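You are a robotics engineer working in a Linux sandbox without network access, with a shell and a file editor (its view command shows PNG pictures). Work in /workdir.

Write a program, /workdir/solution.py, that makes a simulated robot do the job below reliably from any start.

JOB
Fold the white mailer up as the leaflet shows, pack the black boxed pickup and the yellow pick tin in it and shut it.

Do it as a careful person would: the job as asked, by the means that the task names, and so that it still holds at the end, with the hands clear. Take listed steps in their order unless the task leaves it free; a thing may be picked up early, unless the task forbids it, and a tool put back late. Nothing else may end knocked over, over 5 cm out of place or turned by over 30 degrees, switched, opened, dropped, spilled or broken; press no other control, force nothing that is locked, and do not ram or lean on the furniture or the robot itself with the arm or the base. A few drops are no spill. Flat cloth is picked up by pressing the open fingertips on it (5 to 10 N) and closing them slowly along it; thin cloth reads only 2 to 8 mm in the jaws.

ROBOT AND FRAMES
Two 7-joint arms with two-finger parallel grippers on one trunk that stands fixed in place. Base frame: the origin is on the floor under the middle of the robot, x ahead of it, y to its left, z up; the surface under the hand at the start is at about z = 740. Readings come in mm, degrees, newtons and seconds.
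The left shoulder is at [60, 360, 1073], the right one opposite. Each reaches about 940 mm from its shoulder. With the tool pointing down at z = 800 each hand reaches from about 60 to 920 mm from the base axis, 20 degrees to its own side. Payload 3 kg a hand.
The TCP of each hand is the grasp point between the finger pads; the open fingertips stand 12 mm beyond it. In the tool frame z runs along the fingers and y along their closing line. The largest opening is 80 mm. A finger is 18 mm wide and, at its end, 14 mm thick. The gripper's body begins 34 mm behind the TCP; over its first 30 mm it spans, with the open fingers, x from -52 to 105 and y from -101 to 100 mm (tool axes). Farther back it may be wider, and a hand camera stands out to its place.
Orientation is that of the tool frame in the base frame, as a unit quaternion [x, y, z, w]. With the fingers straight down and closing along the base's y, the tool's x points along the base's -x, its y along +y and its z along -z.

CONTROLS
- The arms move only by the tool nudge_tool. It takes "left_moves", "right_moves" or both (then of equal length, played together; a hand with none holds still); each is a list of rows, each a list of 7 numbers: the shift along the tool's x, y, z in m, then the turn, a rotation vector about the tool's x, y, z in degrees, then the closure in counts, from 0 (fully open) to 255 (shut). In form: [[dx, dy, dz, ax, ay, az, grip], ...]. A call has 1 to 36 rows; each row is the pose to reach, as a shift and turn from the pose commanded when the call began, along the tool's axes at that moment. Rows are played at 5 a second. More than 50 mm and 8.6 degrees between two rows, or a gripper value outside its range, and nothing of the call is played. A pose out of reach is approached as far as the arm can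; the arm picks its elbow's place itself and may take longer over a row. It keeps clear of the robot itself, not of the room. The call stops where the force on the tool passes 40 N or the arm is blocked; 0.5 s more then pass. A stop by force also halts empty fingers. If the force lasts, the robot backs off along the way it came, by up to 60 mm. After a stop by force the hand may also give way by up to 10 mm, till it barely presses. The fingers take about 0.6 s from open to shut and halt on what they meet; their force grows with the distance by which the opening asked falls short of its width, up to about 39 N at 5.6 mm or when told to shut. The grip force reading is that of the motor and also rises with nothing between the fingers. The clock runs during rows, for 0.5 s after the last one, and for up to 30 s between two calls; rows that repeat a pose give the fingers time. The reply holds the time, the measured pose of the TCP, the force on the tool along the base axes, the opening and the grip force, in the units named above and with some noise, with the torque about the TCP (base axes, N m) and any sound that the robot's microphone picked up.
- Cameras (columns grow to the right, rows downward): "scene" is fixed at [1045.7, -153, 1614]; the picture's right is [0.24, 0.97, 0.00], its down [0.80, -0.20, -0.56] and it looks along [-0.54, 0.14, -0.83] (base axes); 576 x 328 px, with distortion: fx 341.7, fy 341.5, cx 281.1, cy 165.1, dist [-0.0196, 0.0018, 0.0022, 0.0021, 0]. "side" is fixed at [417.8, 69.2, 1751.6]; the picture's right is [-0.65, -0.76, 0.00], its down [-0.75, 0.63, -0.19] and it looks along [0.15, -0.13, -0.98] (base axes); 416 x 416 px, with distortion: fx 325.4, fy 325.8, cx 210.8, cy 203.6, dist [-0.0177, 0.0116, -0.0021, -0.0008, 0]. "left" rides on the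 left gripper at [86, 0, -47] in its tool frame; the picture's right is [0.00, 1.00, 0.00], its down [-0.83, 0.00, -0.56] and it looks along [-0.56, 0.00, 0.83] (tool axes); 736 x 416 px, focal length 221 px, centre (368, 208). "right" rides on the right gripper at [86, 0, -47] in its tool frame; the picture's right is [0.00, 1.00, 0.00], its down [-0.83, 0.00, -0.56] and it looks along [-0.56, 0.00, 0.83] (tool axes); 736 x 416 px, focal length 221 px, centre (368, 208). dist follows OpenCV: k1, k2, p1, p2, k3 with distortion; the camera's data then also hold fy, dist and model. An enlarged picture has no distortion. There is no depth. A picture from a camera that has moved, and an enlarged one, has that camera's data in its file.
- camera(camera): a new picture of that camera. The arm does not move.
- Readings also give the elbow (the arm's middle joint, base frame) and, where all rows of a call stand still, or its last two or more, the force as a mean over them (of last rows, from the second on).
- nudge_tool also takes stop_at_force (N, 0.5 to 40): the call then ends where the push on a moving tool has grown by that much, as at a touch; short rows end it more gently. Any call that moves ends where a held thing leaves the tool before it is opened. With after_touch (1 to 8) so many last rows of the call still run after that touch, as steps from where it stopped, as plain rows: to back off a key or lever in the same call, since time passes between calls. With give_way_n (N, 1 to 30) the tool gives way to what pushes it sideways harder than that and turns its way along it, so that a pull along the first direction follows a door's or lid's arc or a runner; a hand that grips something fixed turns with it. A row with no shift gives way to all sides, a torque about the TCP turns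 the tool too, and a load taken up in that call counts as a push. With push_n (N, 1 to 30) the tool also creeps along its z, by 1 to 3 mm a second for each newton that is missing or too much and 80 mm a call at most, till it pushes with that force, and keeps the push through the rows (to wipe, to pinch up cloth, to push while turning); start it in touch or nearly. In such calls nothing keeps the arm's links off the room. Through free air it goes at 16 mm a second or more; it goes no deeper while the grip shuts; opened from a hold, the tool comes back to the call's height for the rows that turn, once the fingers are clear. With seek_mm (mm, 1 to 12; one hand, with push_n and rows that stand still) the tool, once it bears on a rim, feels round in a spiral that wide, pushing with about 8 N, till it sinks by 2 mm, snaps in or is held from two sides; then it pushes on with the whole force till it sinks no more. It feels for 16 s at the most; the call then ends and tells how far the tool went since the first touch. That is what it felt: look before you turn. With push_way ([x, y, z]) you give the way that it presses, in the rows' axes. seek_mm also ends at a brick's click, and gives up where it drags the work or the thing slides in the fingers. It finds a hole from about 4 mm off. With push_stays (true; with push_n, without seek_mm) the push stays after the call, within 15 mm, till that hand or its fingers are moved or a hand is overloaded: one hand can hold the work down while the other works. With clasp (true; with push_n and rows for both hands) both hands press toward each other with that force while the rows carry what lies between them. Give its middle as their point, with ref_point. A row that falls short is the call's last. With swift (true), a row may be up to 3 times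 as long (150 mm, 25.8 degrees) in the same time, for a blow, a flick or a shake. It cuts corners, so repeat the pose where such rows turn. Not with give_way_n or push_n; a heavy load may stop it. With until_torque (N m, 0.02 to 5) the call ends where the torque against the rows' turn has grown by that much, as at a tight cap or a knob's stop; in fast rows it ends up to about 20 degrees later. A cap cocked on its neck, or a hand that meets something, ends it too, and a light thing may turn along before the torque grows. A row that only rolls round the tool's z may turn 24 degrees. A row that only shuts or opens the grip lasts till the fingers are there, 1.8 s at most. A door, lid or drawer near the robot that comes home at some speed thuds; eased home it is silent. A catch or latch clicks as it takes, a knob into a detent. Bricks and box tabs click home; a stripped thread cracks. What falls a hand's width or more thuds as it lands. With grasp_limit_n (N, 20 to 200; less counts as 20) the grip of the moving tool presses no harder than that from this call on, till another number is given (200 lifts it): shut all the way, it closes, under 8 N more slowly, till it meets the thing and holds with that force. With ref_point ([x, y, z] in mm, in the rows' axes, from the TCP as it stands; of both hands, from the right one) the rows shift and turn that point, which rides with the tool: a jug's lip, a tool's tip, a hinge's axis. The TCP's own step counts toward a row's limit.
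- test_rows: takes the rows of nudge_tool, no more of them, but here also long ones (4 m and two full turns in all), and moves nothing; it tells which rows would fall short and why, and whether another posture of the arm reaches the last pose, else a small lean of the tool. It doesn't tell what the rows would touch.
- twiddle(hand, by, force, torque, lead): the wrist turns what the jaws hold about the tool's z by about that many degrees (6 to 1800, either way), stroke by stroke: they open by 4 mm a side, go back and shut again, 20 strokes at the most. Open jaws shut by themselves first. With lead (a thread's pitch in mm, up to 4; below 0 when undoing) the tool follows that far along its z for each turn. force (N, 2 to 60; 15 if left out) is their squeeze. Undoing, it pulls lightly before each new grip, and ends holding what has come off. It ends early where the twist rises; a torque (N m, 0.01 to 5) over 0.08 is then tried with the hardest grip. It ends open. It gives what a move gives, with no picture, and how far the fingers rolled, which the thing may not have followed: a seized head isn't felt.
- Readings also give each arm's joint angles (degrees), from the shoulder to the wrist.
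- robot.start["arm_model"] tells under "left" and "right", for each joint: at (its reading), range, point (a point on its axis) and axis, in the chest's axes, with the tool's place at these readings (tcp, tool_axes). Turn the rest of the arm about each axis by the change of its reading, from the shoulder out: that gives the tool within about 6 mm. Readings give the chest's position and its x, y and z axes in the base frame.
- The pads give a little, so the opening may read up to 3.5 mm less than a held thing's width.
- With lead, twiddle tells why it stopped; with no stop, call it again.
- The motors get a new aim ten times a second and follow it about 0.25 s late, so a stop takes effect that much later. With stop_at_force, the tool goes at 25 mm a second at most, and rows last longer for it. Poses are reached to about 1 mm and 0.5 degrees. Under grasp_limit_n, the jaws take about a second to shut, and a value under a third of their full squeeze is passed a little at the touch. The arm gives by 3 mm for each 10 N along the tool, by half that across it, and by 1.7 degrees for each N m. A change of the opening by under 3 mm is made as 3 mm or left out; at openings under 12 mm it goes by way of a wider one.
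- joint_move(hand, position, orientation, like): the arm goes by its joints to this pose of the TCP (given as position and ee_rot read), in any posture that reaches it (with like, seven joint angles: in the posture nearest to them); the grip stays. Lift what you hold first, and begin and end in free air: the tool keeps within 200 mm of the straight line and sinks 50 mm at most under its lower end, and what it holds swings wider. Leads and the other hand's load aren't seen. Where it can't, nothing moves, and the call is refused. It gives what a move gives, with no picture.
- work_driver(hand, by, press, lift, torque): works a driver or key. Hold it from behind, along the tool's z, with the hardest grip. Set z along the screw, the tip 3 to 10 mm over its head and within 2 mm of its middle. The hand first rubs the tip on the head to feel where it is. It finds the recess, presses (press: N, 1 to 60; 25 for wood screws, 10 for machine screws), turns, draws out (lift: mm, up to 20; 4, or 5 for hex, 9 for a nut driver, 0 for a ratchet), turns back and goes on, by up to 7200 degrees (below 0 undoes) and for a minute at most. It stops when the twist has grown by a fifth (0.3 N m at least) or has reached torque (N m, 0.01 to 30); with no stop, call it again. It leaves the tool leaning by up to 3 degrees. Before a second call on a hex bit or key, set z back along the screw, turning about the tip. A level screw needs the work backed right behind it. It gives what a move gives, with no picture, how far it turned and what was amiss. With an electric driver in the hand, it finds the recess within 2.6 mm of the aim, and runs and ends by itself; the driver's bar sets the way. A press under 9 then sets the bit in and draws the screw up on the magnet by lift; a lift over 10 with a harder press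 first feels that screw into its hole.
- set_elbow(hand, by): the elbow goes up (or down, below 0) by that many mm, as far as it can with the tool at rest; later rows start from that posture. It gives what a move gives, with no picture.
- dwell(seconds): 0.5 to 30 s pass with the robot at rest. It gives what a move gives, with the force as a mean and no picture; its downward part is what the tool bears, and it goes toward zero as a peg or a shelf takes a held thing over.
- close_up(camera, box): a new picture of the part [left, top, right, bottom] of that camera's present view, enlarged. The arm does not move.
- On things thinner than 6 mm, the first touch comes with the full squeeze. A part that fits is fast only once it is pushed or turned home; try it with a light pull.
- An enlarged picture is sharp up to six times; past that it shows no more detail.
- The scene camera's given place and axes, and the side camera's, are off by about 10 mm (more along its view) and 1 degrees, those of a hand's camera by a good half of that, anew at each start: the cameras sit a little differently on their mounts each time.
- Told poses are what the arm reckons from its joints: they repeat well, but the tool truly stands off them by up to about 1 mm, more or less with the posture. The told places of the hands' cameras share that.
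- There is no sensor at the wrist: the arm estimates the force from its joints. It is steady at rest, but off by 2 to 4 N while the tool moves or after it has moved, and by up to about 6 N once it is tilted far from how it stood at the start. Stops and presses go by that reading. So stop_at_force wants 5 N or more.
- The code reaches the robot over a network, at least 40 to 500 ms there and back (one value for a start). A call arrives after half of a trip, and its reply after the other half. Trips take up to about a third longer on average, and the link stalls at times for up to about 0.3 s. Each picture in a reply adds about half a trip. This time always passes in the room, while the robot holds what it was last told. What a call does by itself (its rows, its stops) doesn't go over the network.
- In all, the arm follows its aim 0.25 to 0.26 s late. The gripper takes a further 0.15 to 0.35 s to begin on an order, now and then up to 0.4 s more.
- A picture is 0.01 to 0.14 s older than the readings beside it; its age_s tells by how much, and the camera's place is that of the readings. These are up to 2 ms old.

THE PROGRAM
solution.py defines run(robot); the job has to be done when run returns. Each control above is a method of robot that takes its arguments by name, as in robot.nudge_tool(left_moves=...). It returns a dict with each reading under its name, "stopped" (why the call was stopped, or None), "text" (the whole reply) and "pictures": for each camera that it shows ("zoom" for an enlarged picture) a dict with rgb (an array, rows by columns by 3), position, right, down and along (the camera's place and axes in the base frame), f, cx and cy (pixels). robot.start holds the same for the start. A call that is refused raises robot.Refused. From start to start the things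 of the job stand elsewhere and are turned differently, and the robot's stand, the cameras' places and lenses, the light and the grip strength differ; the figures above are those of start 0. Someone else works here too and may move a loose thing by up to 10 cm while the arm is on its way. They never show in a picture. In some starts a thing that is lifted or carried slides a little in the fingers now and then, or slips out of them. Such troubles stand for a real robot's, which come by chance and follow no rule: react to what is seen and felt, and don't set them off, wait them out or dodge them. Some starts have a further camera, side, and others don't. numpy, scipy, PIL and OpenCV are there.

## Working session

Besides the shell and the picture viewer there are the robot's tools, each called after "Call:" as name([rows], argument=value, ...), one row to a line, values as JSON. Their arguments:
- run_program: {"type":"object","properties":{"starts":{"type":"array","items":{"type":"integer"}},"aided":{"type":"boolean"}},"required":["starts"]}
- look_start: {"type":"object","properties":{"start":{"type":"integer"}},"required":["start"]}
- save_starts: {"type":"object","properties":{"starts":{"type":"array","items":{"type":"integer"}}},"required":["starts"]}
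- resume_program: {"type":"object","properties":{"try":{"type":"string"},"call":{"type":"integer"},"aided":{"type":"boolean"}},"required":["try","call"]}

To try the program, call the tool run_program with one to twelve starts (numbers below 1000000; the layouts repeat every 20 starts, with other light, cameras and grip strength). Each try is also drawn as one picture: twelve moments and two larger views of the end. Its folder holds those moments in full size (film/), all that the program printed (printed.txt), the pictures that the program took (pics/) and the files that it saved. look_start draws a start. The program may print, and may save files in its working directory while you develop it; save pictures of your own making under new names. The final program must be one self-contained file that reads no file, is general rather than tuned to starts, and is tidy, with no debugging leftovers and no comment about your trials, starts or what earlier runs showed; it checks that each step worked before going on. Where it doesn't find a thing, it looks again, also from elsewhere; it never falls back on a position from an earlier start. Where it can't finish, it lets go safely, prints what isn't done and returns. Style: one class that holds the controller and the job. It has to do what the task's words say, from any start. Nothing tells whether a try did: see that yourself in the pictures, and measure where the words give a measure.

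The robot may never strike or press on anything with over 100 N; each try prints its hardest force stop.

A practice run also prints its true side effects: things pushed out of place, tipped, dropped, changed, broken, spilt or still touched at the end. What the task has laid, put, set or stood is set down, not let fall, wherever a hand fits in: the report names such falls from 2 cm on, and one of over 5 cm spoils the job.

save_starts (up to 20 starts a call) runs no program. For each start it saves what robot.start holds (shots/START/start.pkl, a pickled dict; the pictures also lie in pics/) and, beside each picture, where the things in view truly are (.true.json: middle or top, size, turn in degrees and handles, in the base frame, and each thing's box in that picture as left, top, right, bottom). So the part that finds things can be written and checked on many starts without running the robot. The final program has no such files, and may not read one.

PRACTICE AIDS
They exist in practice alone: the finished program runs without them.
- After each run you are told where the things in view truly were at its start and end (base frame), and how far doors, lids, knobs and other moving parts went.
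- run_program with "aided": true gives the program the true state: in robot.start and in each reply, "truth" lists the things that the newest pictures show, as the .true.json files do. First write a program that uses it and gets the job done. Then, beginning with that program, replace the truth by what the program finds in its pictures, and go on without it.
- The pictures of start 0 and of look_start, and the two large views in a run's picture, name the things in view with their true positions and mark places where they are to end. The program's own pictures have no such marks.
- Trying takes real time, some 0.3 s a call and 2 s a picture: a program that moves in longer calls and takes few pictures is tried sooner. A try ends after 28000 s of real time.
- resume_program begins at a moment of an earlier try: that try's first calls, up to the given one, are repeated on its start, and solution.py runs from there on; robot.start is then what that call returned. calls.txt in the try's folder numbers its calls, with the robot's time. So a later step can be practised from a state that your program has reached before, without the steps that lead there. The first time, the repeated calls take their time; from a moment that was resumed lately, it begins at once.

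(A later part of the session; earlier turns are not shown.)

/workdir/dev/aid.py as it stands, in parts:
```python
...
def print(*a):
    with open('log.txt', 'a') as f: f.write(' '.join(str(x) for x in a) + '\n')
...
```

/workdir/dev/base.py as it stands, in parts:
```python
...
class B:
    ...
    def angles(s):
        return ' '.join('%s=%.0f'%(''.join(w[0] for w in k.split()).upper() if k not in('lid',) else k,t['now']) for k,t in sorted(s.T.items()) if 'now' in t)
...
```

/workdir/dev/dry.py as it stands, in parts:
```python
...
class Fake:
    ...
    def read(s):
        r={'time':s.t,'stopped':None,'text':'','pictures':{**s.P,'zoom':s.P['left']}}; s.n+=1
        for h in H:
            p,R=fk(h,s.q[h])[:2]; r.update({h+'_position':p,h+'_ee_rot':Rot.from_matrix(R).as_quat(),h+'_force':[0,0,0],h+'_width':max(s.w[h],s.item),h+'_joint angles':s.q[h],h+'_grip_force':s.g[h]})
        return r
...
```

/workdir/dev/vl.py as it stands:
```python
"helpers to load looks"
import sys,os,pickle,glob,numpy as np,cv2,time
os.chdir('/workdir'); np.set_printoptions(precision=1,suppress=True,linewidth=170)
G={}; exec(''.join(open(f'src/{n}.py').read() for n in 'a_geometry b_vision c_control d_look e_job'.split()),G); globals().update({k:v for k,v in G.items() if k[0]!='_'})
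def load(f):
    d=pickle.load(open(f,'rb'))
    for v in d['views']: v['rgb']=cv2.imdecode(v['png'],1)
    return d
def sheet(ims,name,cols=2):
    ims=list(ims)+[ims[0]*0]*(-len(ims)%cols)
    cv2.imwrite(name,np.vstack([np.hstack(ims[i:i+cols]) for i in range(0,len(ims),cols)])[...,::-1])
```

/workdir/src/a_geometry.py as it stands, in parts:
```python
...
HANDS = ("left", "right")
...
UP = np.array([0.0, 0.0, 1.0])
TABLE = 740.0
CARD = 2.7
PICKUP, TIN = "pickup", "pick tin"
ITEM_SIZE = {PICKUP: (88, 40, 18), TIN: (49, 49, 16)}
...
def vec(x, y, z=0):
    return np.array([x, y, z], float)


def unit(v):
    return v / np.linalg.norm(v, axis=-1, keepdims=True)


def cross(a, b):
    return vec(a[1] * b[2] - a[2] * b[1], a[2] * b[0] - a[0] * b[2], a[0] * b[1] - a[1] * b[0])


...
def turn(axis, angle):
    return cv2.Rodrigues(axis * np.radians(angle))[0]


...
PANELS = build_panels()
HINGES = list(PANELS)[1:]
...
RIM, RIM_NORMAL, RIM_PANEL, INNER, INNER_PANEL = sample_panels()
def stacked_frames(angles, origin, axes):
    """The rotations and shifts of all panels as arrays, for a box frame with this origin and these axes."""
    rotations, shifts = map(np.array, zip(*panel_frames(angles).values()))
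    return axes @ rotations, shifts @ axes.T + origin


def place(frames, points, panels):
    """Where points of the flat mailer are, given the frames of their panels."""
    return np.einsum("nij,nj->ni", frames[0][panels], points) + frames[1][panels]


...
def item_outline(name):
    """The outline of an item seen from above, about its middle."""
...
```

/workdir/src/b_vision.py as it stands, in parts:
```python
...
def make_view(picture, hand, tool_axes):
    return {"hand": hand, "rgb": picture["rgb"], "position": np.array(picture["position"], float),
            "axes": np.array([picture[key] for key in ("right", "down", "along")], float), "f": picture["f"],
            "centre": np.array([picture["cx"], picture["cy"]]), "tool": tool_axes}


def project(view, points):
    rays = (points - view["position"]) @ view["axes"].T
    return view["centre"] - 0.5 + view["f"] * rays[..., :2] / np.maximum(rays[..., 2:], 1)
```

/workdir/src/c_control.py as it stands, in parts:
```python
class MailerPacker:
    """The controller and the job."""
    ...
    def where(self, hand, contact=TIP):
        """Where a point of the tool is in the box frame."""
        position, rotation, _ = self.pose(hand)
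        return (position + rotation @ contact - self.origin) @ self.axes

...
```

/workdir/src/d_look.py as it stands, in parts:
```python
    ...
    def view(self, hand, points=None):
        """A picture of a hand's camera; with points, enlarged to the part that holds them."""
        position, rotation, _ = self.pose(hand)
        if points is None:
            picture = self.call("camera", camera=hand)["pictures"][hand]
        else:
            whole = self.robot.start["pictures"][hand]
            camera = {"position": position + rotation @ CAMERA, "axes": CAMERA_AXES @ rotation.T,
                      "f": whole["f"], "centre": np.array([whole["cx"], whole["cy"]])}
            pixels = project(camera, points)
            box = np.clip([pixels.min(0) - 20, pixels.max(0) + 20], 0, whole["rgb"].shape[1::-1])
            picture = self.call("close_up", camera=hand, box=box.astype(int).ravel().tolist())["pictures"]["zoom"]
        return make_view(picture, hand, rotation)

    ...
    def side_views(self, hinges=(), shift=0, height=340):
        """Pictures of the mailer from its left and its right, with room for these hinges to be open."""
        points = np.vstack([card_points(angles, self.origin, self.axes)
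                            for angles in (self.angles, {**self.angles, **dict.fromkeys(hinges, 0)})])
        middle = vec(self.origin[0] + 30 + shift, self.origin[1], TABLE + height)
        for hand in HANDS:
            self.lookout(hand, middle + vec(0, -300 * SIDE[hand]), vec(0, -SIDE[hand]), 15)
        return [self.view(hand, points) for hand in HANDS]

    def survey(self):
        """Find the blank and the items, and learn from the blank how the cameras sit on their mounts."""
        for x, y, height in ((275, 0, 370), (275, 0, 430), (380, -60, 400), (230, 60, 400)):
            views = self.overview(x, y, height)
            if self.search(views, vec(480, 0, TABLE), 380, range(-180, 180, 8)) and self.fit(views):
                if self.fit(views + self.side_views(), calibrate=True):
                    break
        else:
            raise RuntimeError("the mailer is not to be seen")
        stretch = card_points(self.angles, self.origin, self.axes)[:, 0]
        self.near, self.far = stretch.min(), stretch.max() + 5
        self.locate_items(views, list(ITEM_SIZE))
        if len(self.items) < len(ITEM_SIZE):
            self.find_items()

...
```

View /tmp/a.png

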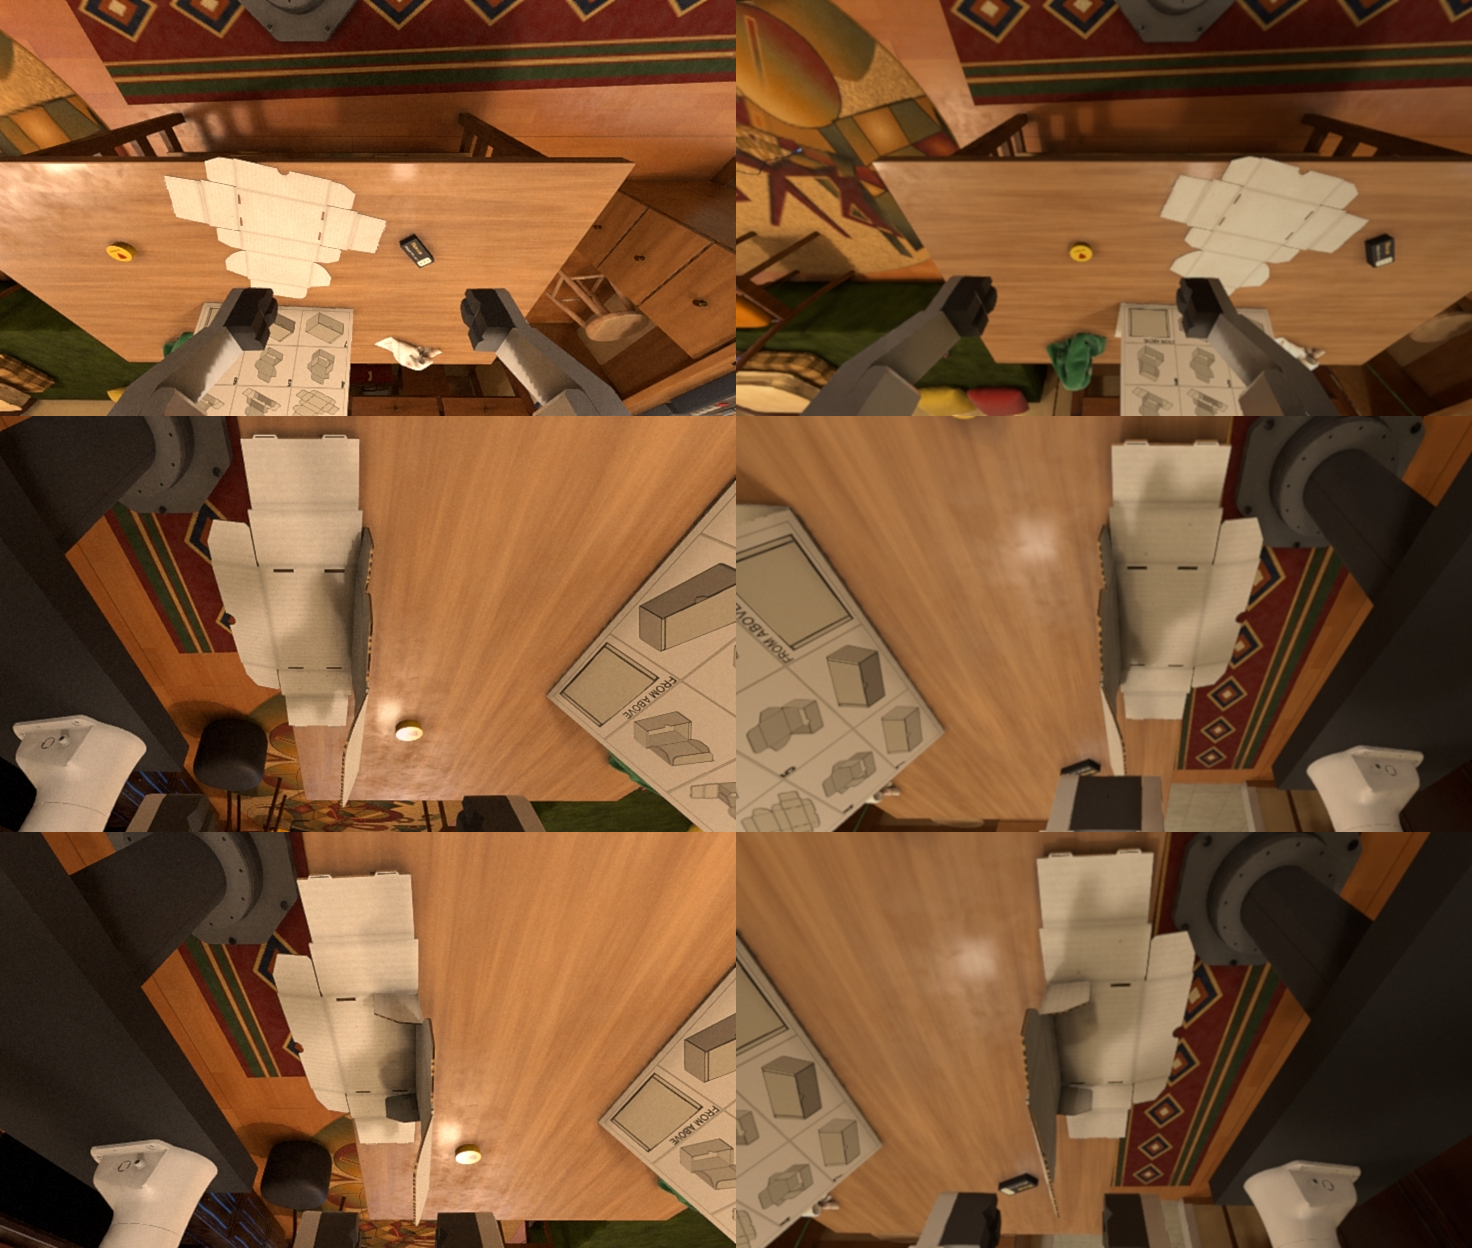

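```bash
cd /workdir; python3 - <<'E'
exec(open('dev/vl.py').read())
ims=[]
for f,k in (('091_start9/look022',0),('091_start13/look010',1),('091_start1/look005',0)):
    v=load('runs/'+f+'.pkl')['views'][k]; x=cv2.GaussianBlur(v['rgb'].astype(np.float32),(0,0),0.7)+4
    c=np.log((x[...,1]+x[...,2])/2/x[...,0]); w=np.median(c[100:300,200:560]); print(np.percentile(c,[5,25,50,75,95]).round(2).tolist(),w)
    a=cv2.resize(v['rgb'][20:330,230:480],None,fx=2,fy=2,interpolation=cv2.INTER_CUBIC); b=cv2.resize(np.clip((c+0.8)/0.8*255,0,255).astype(np.uint8)[20:330,230:480],None,fx=2,fy=2)
    ims.append((a,np.dstack([b]*3)))
sheet([i[0] for i in ims]+[i[1] for i in ims],'/tmp/a.png',3)
E
```

```text
[-1.03, -0.67, -0.52, -0.35, -0.28] -0.6210615
[-0.66, -0.61, -0.38, -0.26, -0.25] -0.25839916
[-0.72, -0.66, -0.46, -0.29, -0.27] -0.28697327
```

View /tmp/a.png

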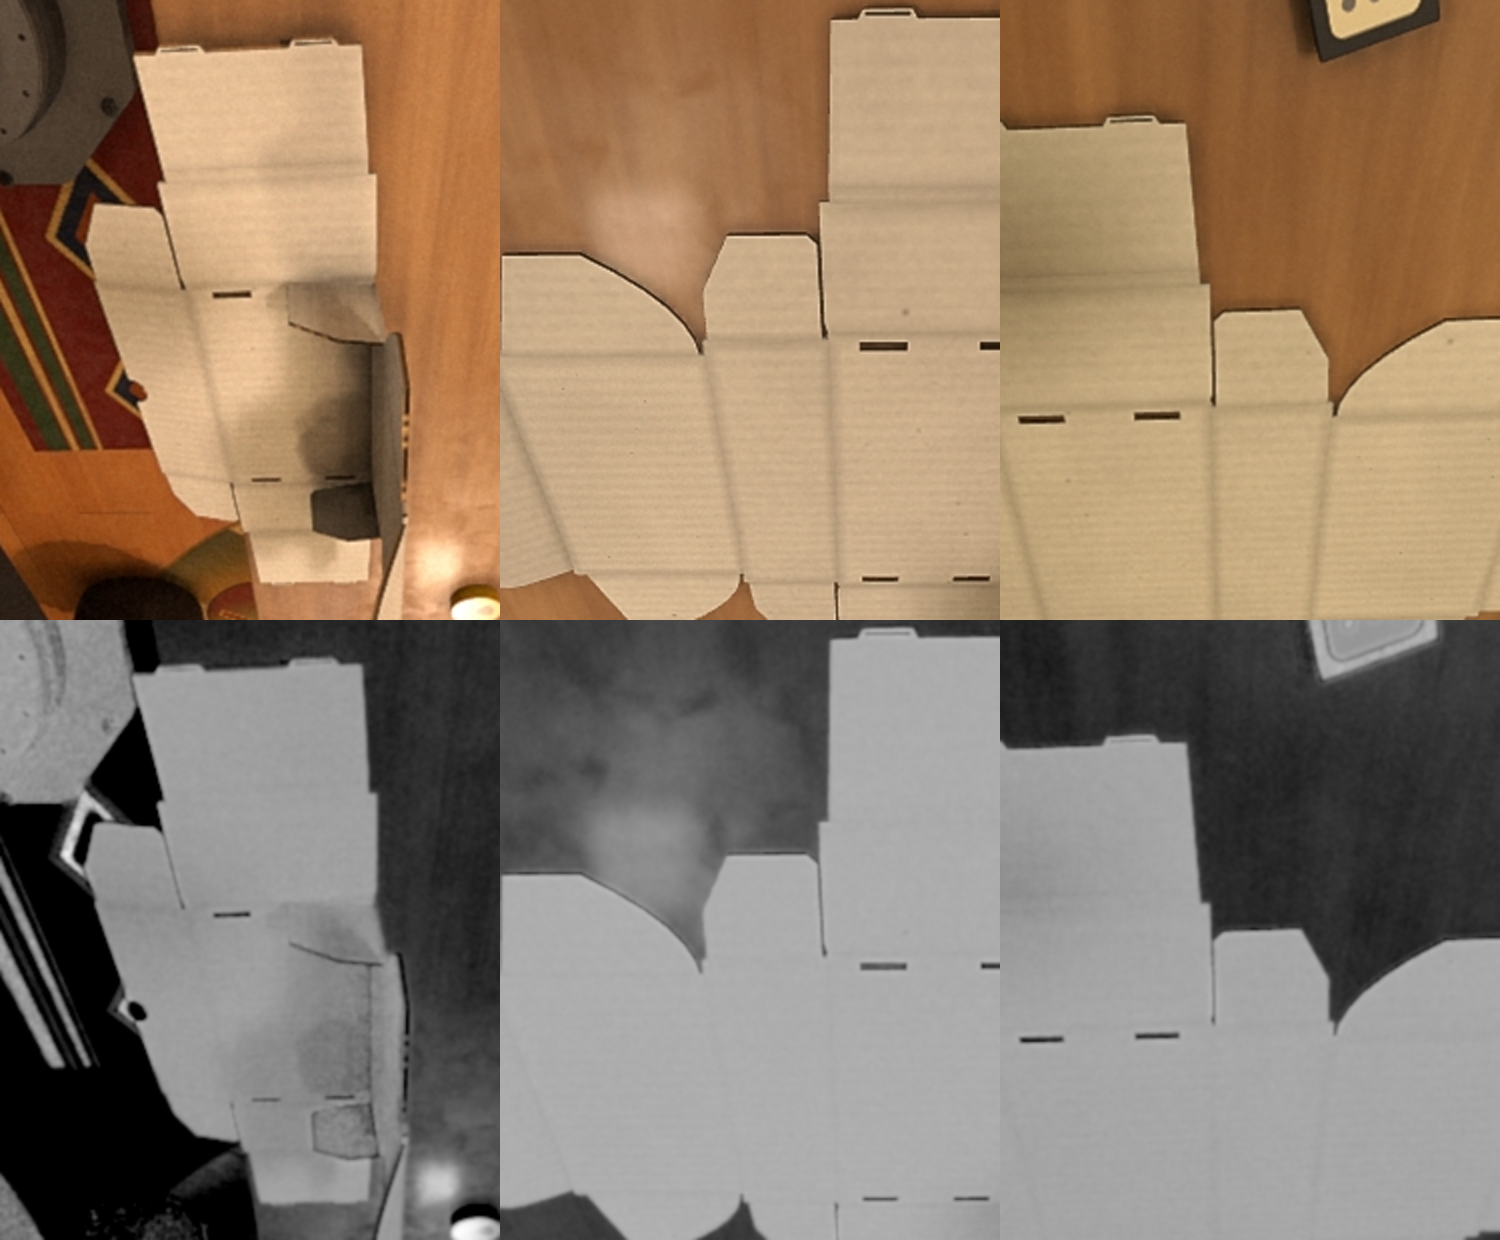

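```bash
cd /workdir; python3 - <<'E'
exec(open('dev/vl.py').read())
import json
for n in range(20):
    d=pickle.load(open(f'shots/{n}/start.pkl','rb')); T={t['name']:t for f in glob.glob(f'shots/{n}/pics/*.true.json') for t in json.load(open(f))['things']}
    out=[]
    for h in HANDS:
        v=make_view(d['pictures'][h],h,np.eye(3)); x=cv2.GaussianBlur(v['rgb'].astype(np.float32),(0,0),0.7)+4
        def col(P):
            p=project(v,np.array(P,float)).round().astype(int); ok=(p[:,0]>0)&(p[:,0]<735)&(p[:,1]>0)&(p[:,1]<290); p=p[ok]
            if len(p)<3: return '      -       '
            c=np.median(x[p[:,1],p[:,0]],0); return '%3.0f %5.2f %5.2f'%(c[0],np.log(c[1]/c[0]),np.log(c[2]/c[0]))
        m=np.array(T['white mailer']['centre']); g=np.array([[a,b,0] for a in(-12,0,12) for b in(-12,0,12)])
        c=np.log((x[...,1]+x[...,2])/2/x[...,0])[:290]; s=x[:290][(c<-.45)&(c>-.9)]; w=np.median(s,0)
        k='black boxed pickup' if h=='left' else 'yellow pick tin'
        out.append('wood %3.0f %5.2f %5.2f | card %s | item %s'%(w[0],np.log(w[1]/w[0]),np.log(w[2]/w[0]),col(m+g*3),col(np.array(T[k]['centre'])+[0,0,8]+g)))
    print('%2d'%n,' || '.join(out))
E
```

```text
 0 wood 157 -0.40 -0.93 | card 213 -0.14 -0.37 | item  76 -0.14 -0.32 || wood 128 -0.40 -0.94 | card 189 -0.12 -0.34 | item 184 -0.30 -1.95
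 1 wood 150 -0.40 -0.98 | card 213 -0.15 -0.42 | item  73 -0.17 -0.40 || wood 138 -0.41 -1.01 | card 192 -0.14 -0.43 | item 163 -0.34 -1.38
 2 wood 163 -0.38 -0.87 | card 220 -0.13 -0.33 | item 104 -0.12 -0.37 || wood 163 -0.43 -0.98 | card 234 -0.16 -0.39 | item 234 -0.35 -1.96
 3 wood 184 -0.39 -0.97 | card       -        | item       -        || wood 162 -0.38 -0.96 | card       -        | item 207 -0.32 -2.04
 4 wood 220 -0.37 -0.91 | card 257 -0.11 -0.39 | item       -        || wood 165 -0.41 -0.97 | card       -        | item       -       
 5 wood 194 -0.39 -0.93 | card 259 -0.13 -0.38 | item 112 -0.16 -0.49 || wood 160 -0.43 -1.03 | card 222 -0.16 -0.44 | item 180 -0.38 -2.13
 6 wood 166 -0.45 -1.02 | card 154 -0.26 -0.63 | item  68 -0.19 -0.40 || wood 140 -0.43 -1.00 | card 142 -0.20 -0.54 | item 172 -0.37 -1.95
 7 wood 153 -0.39 -0.91 | card 208 -0.14 -0.37 | item  72 -0.16 -0.32 || wood 152 -0.42 -0.97 | card 218 -0.15 -0.38 | item 217 -0.34 -1.93
 8 wood 153 -0.42 -0.93 | card 202 -0.16 -0.38 | item  72 -0.19 -0.36 || wood 147 -0.42 -0.97 | card 201 -0.15 -0.37 | item 199 -0.34 -1.98
 9 wood 184 -0.43 -0.96 | card 253 -0.17 -0.41 | item  91 -0.26 -0.47 || wood 160 -0.41 -0.97 | card 203 -0.14 -0.38 | item 203 -0.36 -1.83
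10 wood 181 -0.36 -0.89 | card       -        | item       -        || wood 167 -0.38 -0.88 | card 184 -0.15 -0.39 | item 218 -0.35 -1.72
11 wood 166 -0.39 -0.91 | card 182 -0.15 -0.42 | item  74 -0.13 -0.27 || wood 143 -0.39 -0.93 | card       -        | item       -       
12 wood 153 -0.39 -0.88 | card       -        | item       -        || wood 118 -0.31 -0.77 | card       -        | item 168 -0.24 -1.81
13 wood 161 -0.35 -0.83 | card       -        | item       -        || wood 136 -0.43 -1.00 | card 156 -0.18 -0.47 | item 194 -0.34 -2.44
14 wood 165 -0.37 -0.90 | card 179 -0.16 -0.44 | item  68 -0.15 -0.31 || wood 160 -0.39 -0.95 | card 197 -0.13 -0.40 | item 199 -0.39 -1.90
15 wood 153 -0.41 -0.94 | card       -        | item       -        || wood 158 -0.42 -0.95 | card 164 -0.19 -0.49 | item 214 -0.34 -2.02
16 wood 193 -0.33 -0.82 | card 257 -0.08 -0.28 | item  98 -0.10 -0.26 || wood 142 -0.37 -0.89 | card 198 -0.09 -0.28 | item 203 -0.29 -1.86
17 wood 159 -0.42 -0.91 | card 203 -0.16 -0.37 | item  77 -0.22 -0.37 || wood 157 -0.45 -0.99 | card 228 -0.18 -0.43 | item 216 -0.40 -1.99
18 wood 168 -0.38 -0.89 | card       -        | item       -        || wood 160 -0.41 -0.95 | card       -        | item       -       
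19 wood 161 -0.40 -0.94 | card 159 -0.18 -0.52 | item  65 -0.16 -0.36 || wood 144 -0.42 -0.97 | card 147 -0.18 -0.51 | item 200 -0.33 -2.04
```

```bash
cd /workdir; cat > src/b_vision.py <<'E'
# ---------------------------------------------------------------- pictures

CAMERA_AXES = np.array([[0, 1, 0], [-0.827, 0, -0.562], [-0.562, 0, 0.827]])
OUTLINES = [np.array([vec(u, v, CARD / 2) for u, v in panel[3]]) for panel in PANELS.values()]
PANEL_MAP = np.full((600, 600), 255, np.uint8)  # the flat mailer at 1 mm a cell, with its middle at 300
for number, corners in enumerate(OUTLINES):
    cv2.fillPoly(PANEL_MAP, [np.round(corners[:, :2] + 300).astype(np.int32)], number)


def project(view, points):
    rays = (points - view["position"]) @ view["axes"].T
    return view["centre"] - 0.5 + view["f"] * rays[..., :2] / np.maximum(rays[..., 2:], 1)


def rays_through(view, pixels):
    return (pixels + 0.5 - view["centre"]) / view["f"] @ view["axes"][:2] + view["axes"][2]


def sample(image, pixels, outside=0.0):
    """An image's values at a table of pixels."""
    return cv2.remap(image, pixels.astype(np.float32), None, cv2.INTER_LINEAR, borderValue=outside)


def make_view(picture, hand, tool_axes):
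    """A hand camera's data, and maps from 0 to 1 of what its picture shows; the fingers count as 0.5."""
    view = {"hand": hand, "tool": tool_axes, "position": np.array(picture["position"], float), "f": picture["f"],
            "axes": np.array([picture[key] for key in ("right", "down", "along")], float),
            "centre": np.array([picture["cx"], picture["cy"]])}
    rgb = cv2.GaussianBlur(picture["rgb"].astype(np.float32), (0, 0), 0.7) + 4
    red, green, blue = cv2.split(rgb)
    rays = rays_through(view, np.dstack(np.indices(red.shape)[::-1])) @ tool_axes
    clear, hue = -rays[..., 0] < 1.33 * rays[..., 2], np.log(blue / red)
    wooden = clear & (hue > -1.25) & (hue < -0.72)
    wood = np.median(rgb[wooden], 0) if wooden.any() else vec(160, 108, 63)
    tint, light = (hue - np.log(wood[2] / wood[0])) / 0.4, red / wood[0]
    pale = np.clip(tint, 0, 1)
    yellow = np.clip((np.log(green / blue) - np.log(wood[1] / wood[2])) / 0.4, 0, 1) * (green > 0.8 * wood[1] / wood[0] * red)
    maps = {"clear": np.ones_like(red), "card": pale * np.clip((light - 0.2) / 0.15, 0, 1), "thing": pale + yellow,
            TIN: yellow * np.clip((light - 0.3) / 0.2, 0, 1), PICKUP: pale * np.clip((0.85 - light) / 0.2, 0, 1)}
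    view.update({name: np.where(clear, np.minimum(image, 1), 0.5).astype(np.float32) for name, image in maps.items()})
    white = (green + blue) - red * np.float32((wood[1] + wood[2]) / wood[0])
    view["slope"] = np.dstack(np.gradient(white)[::-1]) * (4 / cv2.GaussianBlur(red, (0, 0), 4))[..., None]
    view["light"] = light
    return view


def remount(view, error):
    """A view corrected for its camera's shift and turn on the mount."""
    tool = view["tool"]
    return {**view, "position": view["position"] + tool @ error[:3], "axes": view["axes"] @ turn(tool @ error[3:], 1).T}


def coverage(view, key, polygons):
    """How well some polygons cover a map: the sum of its values over 0.5, by area as seen at a focal length of 340."""
    mask = np.zeros(view[key].shape, np.uint8)
    for pixels in polygons:
        cv2.fillPoly(mask, [np.round(16 * pixels).astype(np.int32)], 1, shift=4)
    return (view[key][mask > 0] - 0.5).sum() * (340 / view["f"]) ** 2


def best_place(views, keys, dots, centre, radius, step, yaws):
    """(contrast, position, yaw) where the first dots lie most on one map and the second least on another."""
    line = np.arange(-(radius // step), radius // step + 1) * step
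    places = centre + np.array([vec(x, y) for x in line for y in line if np.hypot(x, y) <= radius])
    best = (-np.inf,)
    for yaw in yaws:
        on, off = (np.mean([sample(view[key], project(view, places[:, None] + points @ turn(UP, yaw).T), 0.5).mean(1)
                            for view in views], 0) for key, points in zip(keys, dots))
        index = np.argmax(on - off)
        best = max(best, ((on - off)[index], places[index], yaw), key=lambda option: option[0])
    return best


def first_hits(view, frames, pixels):
    """The panel that each pixel shows and its depth, which is infinite beside the mailer."""
    start = np.einsum("pji,pj->pi", frames[0], view["position"] - frames[1])[:, None]
    ways = rays_through(view, pixels) @ frames[0]
    depth = (CARD * (start[..., 2] > CARD / 2) - start[..., 2]) / (ways[..., 2] + 1e-9)
    cells = np.clip(start[..., :2] + depth[..., None] * ways[..., :2] + 300.5, 0, 599).astype(int)
    depth[(PANEL_MAP[cells[..., 1], cells[..., 0]] != np.arange(len(PANELS))[:, None]) | (depth < 0)] = np.inf
    return depth.argmin(0), depth.min(0)


def edge_marks(view, frames, reach):
    """The card's edges that a view should show, and how much the picture looks like an edge across each.

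    Gives their points on the flat mailer, their panels, pixels and outward normals, whether
    they are on the mailer's outline, and the likeness at whole pixels from -reach to reach.
    """
    faces = frames[0][RIM_PANEL, :, 2]
    facing = np.sign(np.sum(faces * (view["position"] - place(frames, RIM, RIM_PANEL)), 1))
    points = RIM + facing[:, None] * UP * CARD / 2
    pixels, ahead = (project(view, place(frames, p, RIM_PANEL)) for p in (points, points + np.cross(UP, RIM_NORMAL)))
    along = unit(ahead - pixels + 1e-9)
    normals = along[:, ::-1] * [-1, 1] * facing[:, None]
    (own, depth), (other, beyond) = (first_hits(view, frames, pixels + shift * normals) for shift in (-2.5, 2.5))
    outline = np.isinf(beyond)
    ridge = np.abs(np.sum(faces * frames[0][other, :, 2], 1)) < 0.8
    seen = ((own == RIM_PANEL) & np.isfinite(depth) & (ridge | (beyond > depth + 12))
            & (sample(view["clear"], pixels[None])[0] == 1))
    marks = [values[seen] for values in (points, RIM_PANEL, pixels, normals, outline)]
    if not seen.any():
        return *marks, np.zeros((0, 2 * reach + 1))
    across = pixels[seen, None] + np.arange(-reach, reach + 1)[:, None] * normals[seen, None]
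    slope = np.mean([sample(view["slope"], across + shift * along[seen, None]) for shift in (-2, 0, 2)], 0)
    fall = -np.sum(slope * normals[seen, None], 2)
    return *marks, np.maximum(fall, -0.6 * fall * ~outline[seen, None])


def mailer_scene(views, state):
    """The views and panel frames for a state: x, y, yaw, the hinges' angles and both cameras' mount errors."""
    mounts = dict(zip(HANDS, state[-12:].reshape(2, 6)))
    frames = stacked_frames(dict(zip(HINGES, state[3:])), vec(*state[:2], TABLE), turn(UP, state[2]))
    return [remount(view, mounts[view["hand"]]) for view in views], frames


def likeness(views, state):
    """How well a state explains the pictures, by the card's area and by its edges."""
    views, frames = mailer_scene(views, state)
    corners = [outline @ rotation.T + shift for outline, rotation, shift in zip(OUTLINES, *frames)]
    return sum(coverage(view, "card", [project(view, points) for points in corners])
               + 25 * (np.minimum(edge_marks(view, frames, 2)[-1].max(1) / 0.3, 1) - 0.45).sum() for view in views)


def scan_hinges(views, state, indices):
    """The state with these of its angles changed, by any amount, to suit the pictures."""
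    def best(candidates):
        return max(candidates, key=lambda c: likeness(views, c) - 1.5 * np.abs(c - state).sum())

    chosen = np.isin(np.arange(len(state)), indices)
    found = best([np.where(chosen, share * state, state) for share in np.arange(0, 1.15, 0.1)])
    for changes in (np.arange(-120, 121, 5), np.arange(-12, 13, 3)):
        for index in indices:
            found = best([found + change * (np.arange(len(state)) == index) for change in changes
                          if change == 0 or -25 < found[index] + change < 125])
    return found


def fit_edges(views, state, spread, reaches):
    """Move a state, as far as its spread allows, until the model's edges lie on the pictures' edges."""
    free, prior = np.flatnonzero(spread), state
    for reach in reaches:
        seen, frames = mailer_scene(views, state)
        marks = [edge_marks(view, frames, reach) for view in seen]
        outline, profiles = (np.concatenate([mark[i] for mark in marks]) for i in (4, 5))
        offsets = np.arange(-reach, reach + 1)
        peaks = np.argmax(profiles * np.exp(-(offsets / reach) ** 2), 1)
        around = profiles ** 2 * (np.abs(offsets - offsets[peaks, None]) <= 1)
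        misses = around @ offsets / (around.sum(1) + 1e-9)
        trust = np.clip(np.sqrt(around.max(1)) / 0.3, 0, 1) ** 2 * np.where(outline, 0.4, 0.12)

        def shifts(change):
            seen, frames = mailer_scene(views, state + change)
            return np.concatenate([np.sum((project(view, place(frames, points, panels)) - pixels) * normals, 1)
                                   for view, (points, panels, pixels, normals, *_) in zip(seen, marks)])

        jacobian = np.column_stack([shifts(0.1 * change) / 0.1 for change in np.eye(len(state))[free]])
        step = np.zeros(len(free))
        for scale in np.geomspace(reach, max(0.8, reach / 6), 6):
            weights = trust / (1 + ((jacobian @ step - misses) / scale) ** 2) * min(1, 1.5 / scale) ** 2
            step = np.linalg.solve(jacobian.T * weights @ jacobian + np.diag(spread[free] ** -2.0),
                                   jacobian.T * weights @ misses + (prior - state)[free] / spread[free] ** 2)
        state = state + step @ np.eye(len(state))[free]
    return state


def outline_support(views, state):
    """The share of the mailer's outline that the worst of the views confirms."""
    views, frames = mailer_scene(views, state)
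    marks = [edge_marks(view, frames, 2)[-2:] for view in views]
    return min(np.sum(profiles[outline].max(1) > 0.15) / max(outline.sum(), 30) for outline, profiles in marks)


def item_silhouette(view, name, position, yaw):
    outline = item_outline(name) @ turn(UP, yaw).T + position
    pixels = project(view, np.vstack([outline, outline + ITEM_SIZE[name][2] * UP]))
    return cv2.convexHull(pixels.astype(np.float32))[:, 0]


def find_item(views, name, centre, radius):
    """(position, yaw) of an item on the table within a radius of centre, or None."""
    outline, top = item_outline(name), ITEM_SIZE[name][2] * UP
    dots = np.vstack([0.75 * outline[::2], 0.35 * outline[::4]]) + top, outline + 22 * unit(outline) + top / 2
    yaws = range(0, 180, 15) if name == PICKUP else [0]
    contrast, position, yaw = best_place(views, (name, "thing"), dots, centre, radius, 8, yaws)
    if contrast < 0.35:
        return None
    for step in (4, 4, 2, 2, 1, 1, 0.5):
        for shift, twist in ((vec(step, 0), 0), (vec(0, step), 0), (vec(0, 0), 1.5 * step * (name == PICKUP))):
            position, yaw = max(((position + k * shift, yaw + k * twist) for k in (0, -1, 1)), key=lambda pose: sum(
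                coverage(view, "thing", [item_silhouette(view, name, *pose)]) for view in views))
    return position, yaw


E
python3 - <<'E'
s=open('/workdir/src/d_look.py').read()
s=s.replace('''            box = np.clip([pixels.min(0) - 20, pixels.max(0) + 20], 0, whole["rgb"].shape[1::-1])
''','''            size = np.array(whole["rgb"].shape[1::-1])
            half = size * np.clip(((np.ptp(pixels, axis=0) + 40) / size).max(), 0.55, 1) / 2
            middle = np.clip((pixels.min(0) + pixels.max(0)) / 2, half, size - half)
            box = np.array([middle - half, middle + half])
''')
s=s.replace('''        middle = vec(self.origin[0] + 30 + shift, self.origin[1], TABLE + height)
''','''        x = max(310, self.origin[0] + 60 * (self.angles["back wall"] < 45))
        middle = vec(x + shift, self.origin[1], TABLE + height)
''')
s=s.replace('''    def survey(self):''','''    def corrected(self, views):
        return [remount(view, self.mount[view["hand"]]) for view in views]

    def search(self, views, centre, radius, step, yaws):
        """Find the mailer roughly, folded as it is believed to be.  Tells whether it was found."""
        views, frames = self.corrected(views), stacked_frames(self.angles, np.zeros(3), np.eye(3))
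        ring = place(frames, RIM + 14 * RIM_NORMAL, RIM_PANEL)
        there = stacked_frames(self.angles, centre, turn(UP, np.median(yaws)))
        for view in views:
            ring = ring[np.isinf(first_hits(view, there, project(view, ring @ there[0][0].T + centre))[1])]
        dots = place(frames, INNER, INNER_PANEL)[::5], ring[::2]
        contrast, origin, yaw = best_place(views, ("card", "card"), dots, centre, radius, step, yaws)
        if contrast > 0.4:
            self.origin, self.yaw = origin, (yaw + 270) % 360 - 270
        return contrast > 0.4

    def fit(self, views, hinges=(), calibrate=False):
        """Fit the mailer's place and folds, and on request the cameras' mounts.  Tells whether they fit."""
        state = np.r_[self.origin[:2], self.yaw, [self.angles[name] for name in HINGES], *self.mount.values()]
        heights = place(stacked_frames(self.angles, np.zeros(3), np.eye(3)), RIM, RIM_PANEL)[:, 2]
        named = np.isin(HINGES, hinges)
        loose = np.array([heights[RIM_PANEL == i + 1].max() > 8 and "top" not in name for i, name in enumerate(HINGES)])
        spread = np.r_[20, 20, 8, np.where(named, 12, np.where(loose, 6, 0.01 + ~calibrate % 2 * 0.7)),
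                       calibrate * np.tile([4, 4, 6, 0.6, 0.6, 0.6], 2)]
        if hinges:
            state[:3] = fit_edges(views, state, spread * (np.arange(len(state)) < 3), (12, 6))[:3]
            state = scan_hinges(views, state, 3 + np.flatnonzero(named))
        state = fit_edges(views, state, spread, (8, 5, 3, 3) if hinges else (16, 10, 6, 3, 3))
        self.quality = outline_support(views, state)
        if self.quality > 0.6:
            self.origin, self.yaw = vec(*state[:2], TABLE), state[2]
            self.angles = dict(zip(HINGES, state[3:]))
            self.mount = dict(zip(HANDS, state[-12:].reshape(2, 6)))
        return self.quality > 0.6

    def locate_items(self, views, names, centre, radius):
        for name in names:
            self.items.pop(name, None)
            found = find_item(self.corrected(views), name, centre, radius)
            if found:
                self.items[name] = found

    def survey(self):''')
open('/workdir/src/d_look.py','w').write(s)
E
cat >> dev/vl.py <<'E'
_load=load
def load(f):
    d=_load(f)
    for i,v in enumerate(d['views']):
        w=make_view({'position':v['position'],'right':v['axes'][0],'down':v['axes'][1],'along':v['axes'][2],'f':v['f'],'cx':v['centre'][0],'cy':v['centre'][1],'rgb':v['rgb']},v['hand'],v['tool']); w['rgb']=v['rgb']; d['views'][i]=w
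    return d
def packer(d,**over):
    b=MailerPacker.__new__(MailerPacker); b.__dict__.update(pickle.loads(pickle.dumps(d['state']))); b.__dict__.update(over); return b
def draw(b,v,scale=1):
    v=b.corrected([v])[0]; im=cv2.resize(v['rgb'],None,fx=scale,fy=scale,interpolation=cv2.INTER_CUBIC); m=edge_marks(v,stacked_frames(b.angles,b.origin,b.axes),2)
    for p,o,r in zip(m[2],m[4],m[5].max(1)): cv2.circle(im,tuple(np.round((p+.5)*scale-.5).astype(int).tolist()),1,(255,0,0) if r<.15 else (0,200,0) if o else (0,80,255),-1)
    return im
def short(k): return k if k == 'lid' else ''.join(w[0] for w in k.split()).upper()
E
cat > dev/vt.py <<'E'
"replay the looks of runs through the vision"
exec(open('dev/vl.py').read())
for run in sys.argv[1:]:
    mount={h:np.zeros(6) for h in HANDS}; print('==',run); b=None
    for f in sorted(glob.glob(f'runs/{run}/look*.pkl')):
        d=load(f); t=time.process_time(); last=b; b=packer(d,mount=mount); V=d['views']
        if d['kind']=='search' and b.origin is None: ok=b.search(V,vec(480,0,TABLE),380,14,range(-180,180,8)); print(f[-7:-4],'search',ok,b.origin-d['true'][0],'%.1f'%(b.yaw-d['true'][1]),'%.1fs'%(time.process_time()-t))
        if d['kind']=='fit':
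            if f[-7:-4] in('002','003'): b.origin,b.yaw=last.origin,last.yaw
            else: b.search(V,b.origin,40,5,b.yaw+np.arange(-16,17,4))
            ok=b.fit(V,d['hinges'],d['calibrate']); mount=b.mount; c,yaw,A=d['true']
            print(f[-7:-4],'q%.2f'%b.quality,(b.origin-c)[:2],'%.1f'%(b.yaw-yaw),' '.join('%s=%.0f/%s'%(short(k),b.angles[k],'%.0f'%A[k] if k in d['fresh'] else '?') for k in HINGES if abs(b.angles[k])>2.5 or k in d['fresh'] and abs(A[k])>2.5),'%.1fs'%(time.process_time()-t),*(mount.values() if d['calibrate'] else ()))
        if d['kind']=='items':
            b.locate_items(V,d['names'],vec(500,-50,TABLE),620)
            print(f[-7:-4],*[(n,b.items[n][0][:2]-d['T'][k]['centre'][:2],round((b.items[n][1]-d['T'][k]['yaw']+90)%180-90)*(n==PICKUP)) if n in b.items else (n,None) for k,n in (('black boxed pickup',PICKUP),('yellow pick tin',TIN)) if n in d['names']],'%.1fs'%(time.process_time()-t))
E
python3 dev/vt.py 091_start9 091_start13 2>&1 | tail -50
```

```text
== 091_start9
001 search True [-2.6  4.8  0. ] -3.9 2.1s
002 q0.98 [ 2.9 -2.8] -0.1  0.1s
003 q0.98 [-1.2 -0.5] 0.5  0.1s [-2.5 -3.   3.9  0.1  0.3 -0.3] [-6.3  8.3  1.8  0.2  0.6 -0.7]
004 ('pickup', array([-4., -3.]), 6) ('pick tin', array([3.5, 2. ]), 0) 1.1s
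005 q1.00 [-1.3 -1.2] 0.4  0.1s
006 q1.00 [-1.2 -1.2] 0.4  0.1s
007 q1.00 [-1.4 -1.4] 0.4 TF=7/? 0.3s
008 q1.00 [-1.5 -1.6] 0.5 TF=20/? 0.3s
009 q1.00 [-1.5 -1.1] 0.5 TF=20/? LIW=12/13 0.3s
010 q1.00 [-1.4 -1.1] 0.6 TF=20/? LIW=21/21 0.3s
011 q1.00 [-1.7 -1.2] 0.5 TF=20/? LIW=20/21 RIW=11/12 0.3s
012 q1.00 [-1.6 -1.4] 0.5 TF=20/? LIW=20/21 RIW=22/20 0.3s
013 q1.00 [-1.4 -1.2] 0.4 FW=-13/? TF=16/? LIW=20/20 RIW=19/20 0.3s
014 q0.78 [-2. -1.] 0.5 FW=20/? BW=79/? lid=16/5 TF=17/21 LFE=-6/? LBE=-3/-8 LIW=8/11 RFE=-8/? RBE=2/-8 RIW=19/20 0.7s
015 ('pickup', None) ('pick tin', array([2., 2.]), 0) 1.2s
016 q0.92 [-1.7 -1.4] 0.4 FW=-12/? BW=84/? lid=5/5 TF=20/21 LBE=-8/-8 LIW=10/11 RBE=-7/-8 RIW=12/15 0.1s
017 q0.31 [-29.2   4.9] -0.1 FW=87/? BW=86/? lid=5/5 TF=21/21 LBE=-8/-8 LIW=11/11 RBE=-8/-8 RIW=15/15 0.3s
018 q0.29 [-29.9  10.7] 0.2 FW=87/? BW=86/? lid=5/4 TF=21/21 LBE=-8/-8 LIW=11/11 RBE=86/84 RIW=15/15 0.3s
019 q0.34 [-35.1   0.2] -0.2 FW=89/? BW=86/? lid=4/4 TF=21/21 LBE=-8/-8 LIW=11/11 RFE=86/? RBE=84/84 RIW=15/15 0.3s
020 q0.30 [-34.6  -0.7] -0.2 FW=89/? BW=86/? lid=4/4 TF=21/21 LBE=86/84 LIW=11/11 RFE=86/? RBE=84/84 RIW=15/12 0.3s
021 q0.25 [-35.  -0.] -8.0 FW=89/? BW=86/? lid=4/4 TF=21/21 LFE=86/? LBE=84/84 LIW=11/11 RFE=86/? RBE=84/83 RIW=12/12 0.3s
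022 q0.26 [-36.1  -1.4] 9.7 FW=89/? BW=86/? lid=4/3 TF=21/20 LFE=86/? LBE=84/83 LOW=90/0 LWT=90/0 LIW=90/14 RFE=86/? RBE=83/83 RIW=12/12 0.6s
023 q0.27 [-32.9  -1.1] 7.1 FW=89/? BW=86/? lid=3/3 TF=20/20 LFE=86/? LBE=83/75 LOW=90/0 LWT=90/0 LIW=90/14 RFE=86/? RBE=83/83 RIW=12/12 0.6s
024 q0.32 [-35.9   0.8] 8.2 FW=89/? BW=86/? lid=3/3 TF=20/20 LFE=86/? LBE=75/72 LOW=90/0 LWT=90/0 LIW=90/15 RFE=86/? RBE=83/83 RIW=12/12 0.7s
025 q0.20 [-38.3   9.5] 7.3 FW=89/? BW=86/? lid=3/3 TF=20/20 LFE=86/? LBE=72/80 LOW=90/0 LWT=90/0 LIW=90/15 RFE=86/? RBE=83/83 RIW=12/12 0.6s
== 091_start13
001 search True [-4.9  6.1  0. ] 3.4 2.0s
002 q0.99 [-10.    2.1] -0.6  0.1s
003 q1.00 [-0.8  0.6] 0.1  0.2s [-5.5  1.8  0.6  0.   0.2 -0.7] [-5.1 -2.7  2.1  0.4 -0.3  0.1]
004 ('pickup', array([2.5, 3. ]), 0) ('pick tin', None) 1.2s
005 q1.00 [-1.2  0.7] 0.1  0.1s
006 q1.00 [-1.2  0.8] 0.1  0.1s
007 q1.00 [-1.2  1. ] 0.1 TF=14/? 0.3s
008 q1.00 [-1.2  0.9] 0.1 TF=24/? 0.3s
009 q1.00 [-1.3  0.8] 0.1 TF=24/? LIW=13/13 0.3s
010 q1.00 [-1.1  0.8] 0.1 TF=24/? LIW=21/20 0.3s
011 q1.00 [-1.1  0.8] 0.1 TF=24/? LIW=20/20 0.3s
012 q1.00 [-1.   0.9] 0.1 TF=24/? LIW=20/20 0.3s
013 q1.00 [-1.1  0.8] 0.1 TF=24/? LIW=20/20 0.3s
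014 q1.00 [-1.1  0.7] 0.1 TF=24/? LIW=20/20 0.3s
015 q1.00 [-1.1  0.7] 0.1 TF=24/? LIW=20/20 0.3s
016 q1.00 [-1.   0.9] 0.1 TF=24/? LIW=20/20 0.3s
017 q1.00 [-1.2  0.7] 0.2 TF=24/? LIW=20/20 0.3s
018 q1.00 [-1.2  0.8] 0.2 TF=24/? LIW=20/20 0.3s
019 q1.00 [-1.   0.8] 0.1 TF=24/? LIW=20/20 0.3s
```

```bash
cd /workdir; cat > dev/vi.py <<'E'
exec(open('dev/vl.py').read())
rows=[]
for f in sys.argv[1:]:
    d=load(f'runs/{f}.pkl'); b=packer(d)
    if not np.any(b.mount['left']):
        e=load(f'runs/{f[:-3]}003.pkl'); c=packer(e); c.fit(e['views'],(),True); b.mount=c.mount
    V=b.corrected(d['views']); ims=[]
    for k,n in (('black boxed pickup',PICKUP),('yellow pick tin',TIN)):
        c=vec(*d['T'][k]['centre'][:2],TABLE); r=find_item(V,n,c,40); print(f,n,r and (r[0]-c,r[1]-d['T'][k]['yaw']))
        for v in V:
            p=project(v,c+8*UP); M=np.array([[4,0,90-4*p[0]],[0,4,90-4*p[1]]]); w=lambda x:cv2.warpAffine(x,M,(180,180),flags=cv2.INTER_CUBIC)
            a=w(v['rgb']); cv2.polylines(a,[(4*(item_silhouette(v,n,c,d['T'][k]['yaw'])-p)+90).round().astype(np.int32)],True,(0,255,0))
            ims+=[a,np.dstack([np.clip(w(v[q])*255,0,255).astype(np.uint8) for q in (n,'thing','thing')])]
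    rows+=ims
sheet(rows,'/tmp/a.png',8)
E
python3 dev/vi.py 091_start9/look004 091_start9/look015 091_start13/look004 091_start1/look004 091_start4/look004
```

```text
091_start9/look004 pickup (array([-5.,  0.,  0.]), 3.75)
091_start9/look004 pick tin (array([3.5, 2. , 0. ]), 75.0)
091_start9/look015 pickup None
091_start9/look015 pick tin (array([2., 2., 0.]), 75.0)
091_start13/look004 pickup (array([-2. , -1.5,  0. ]), 178.0)
091_start13/look004 pick tin None
091_start1/look004 pickup None
091_start1/look004 pick tin None
091_start4/look004 pickup None
091_start4/look004 pick tin None
```

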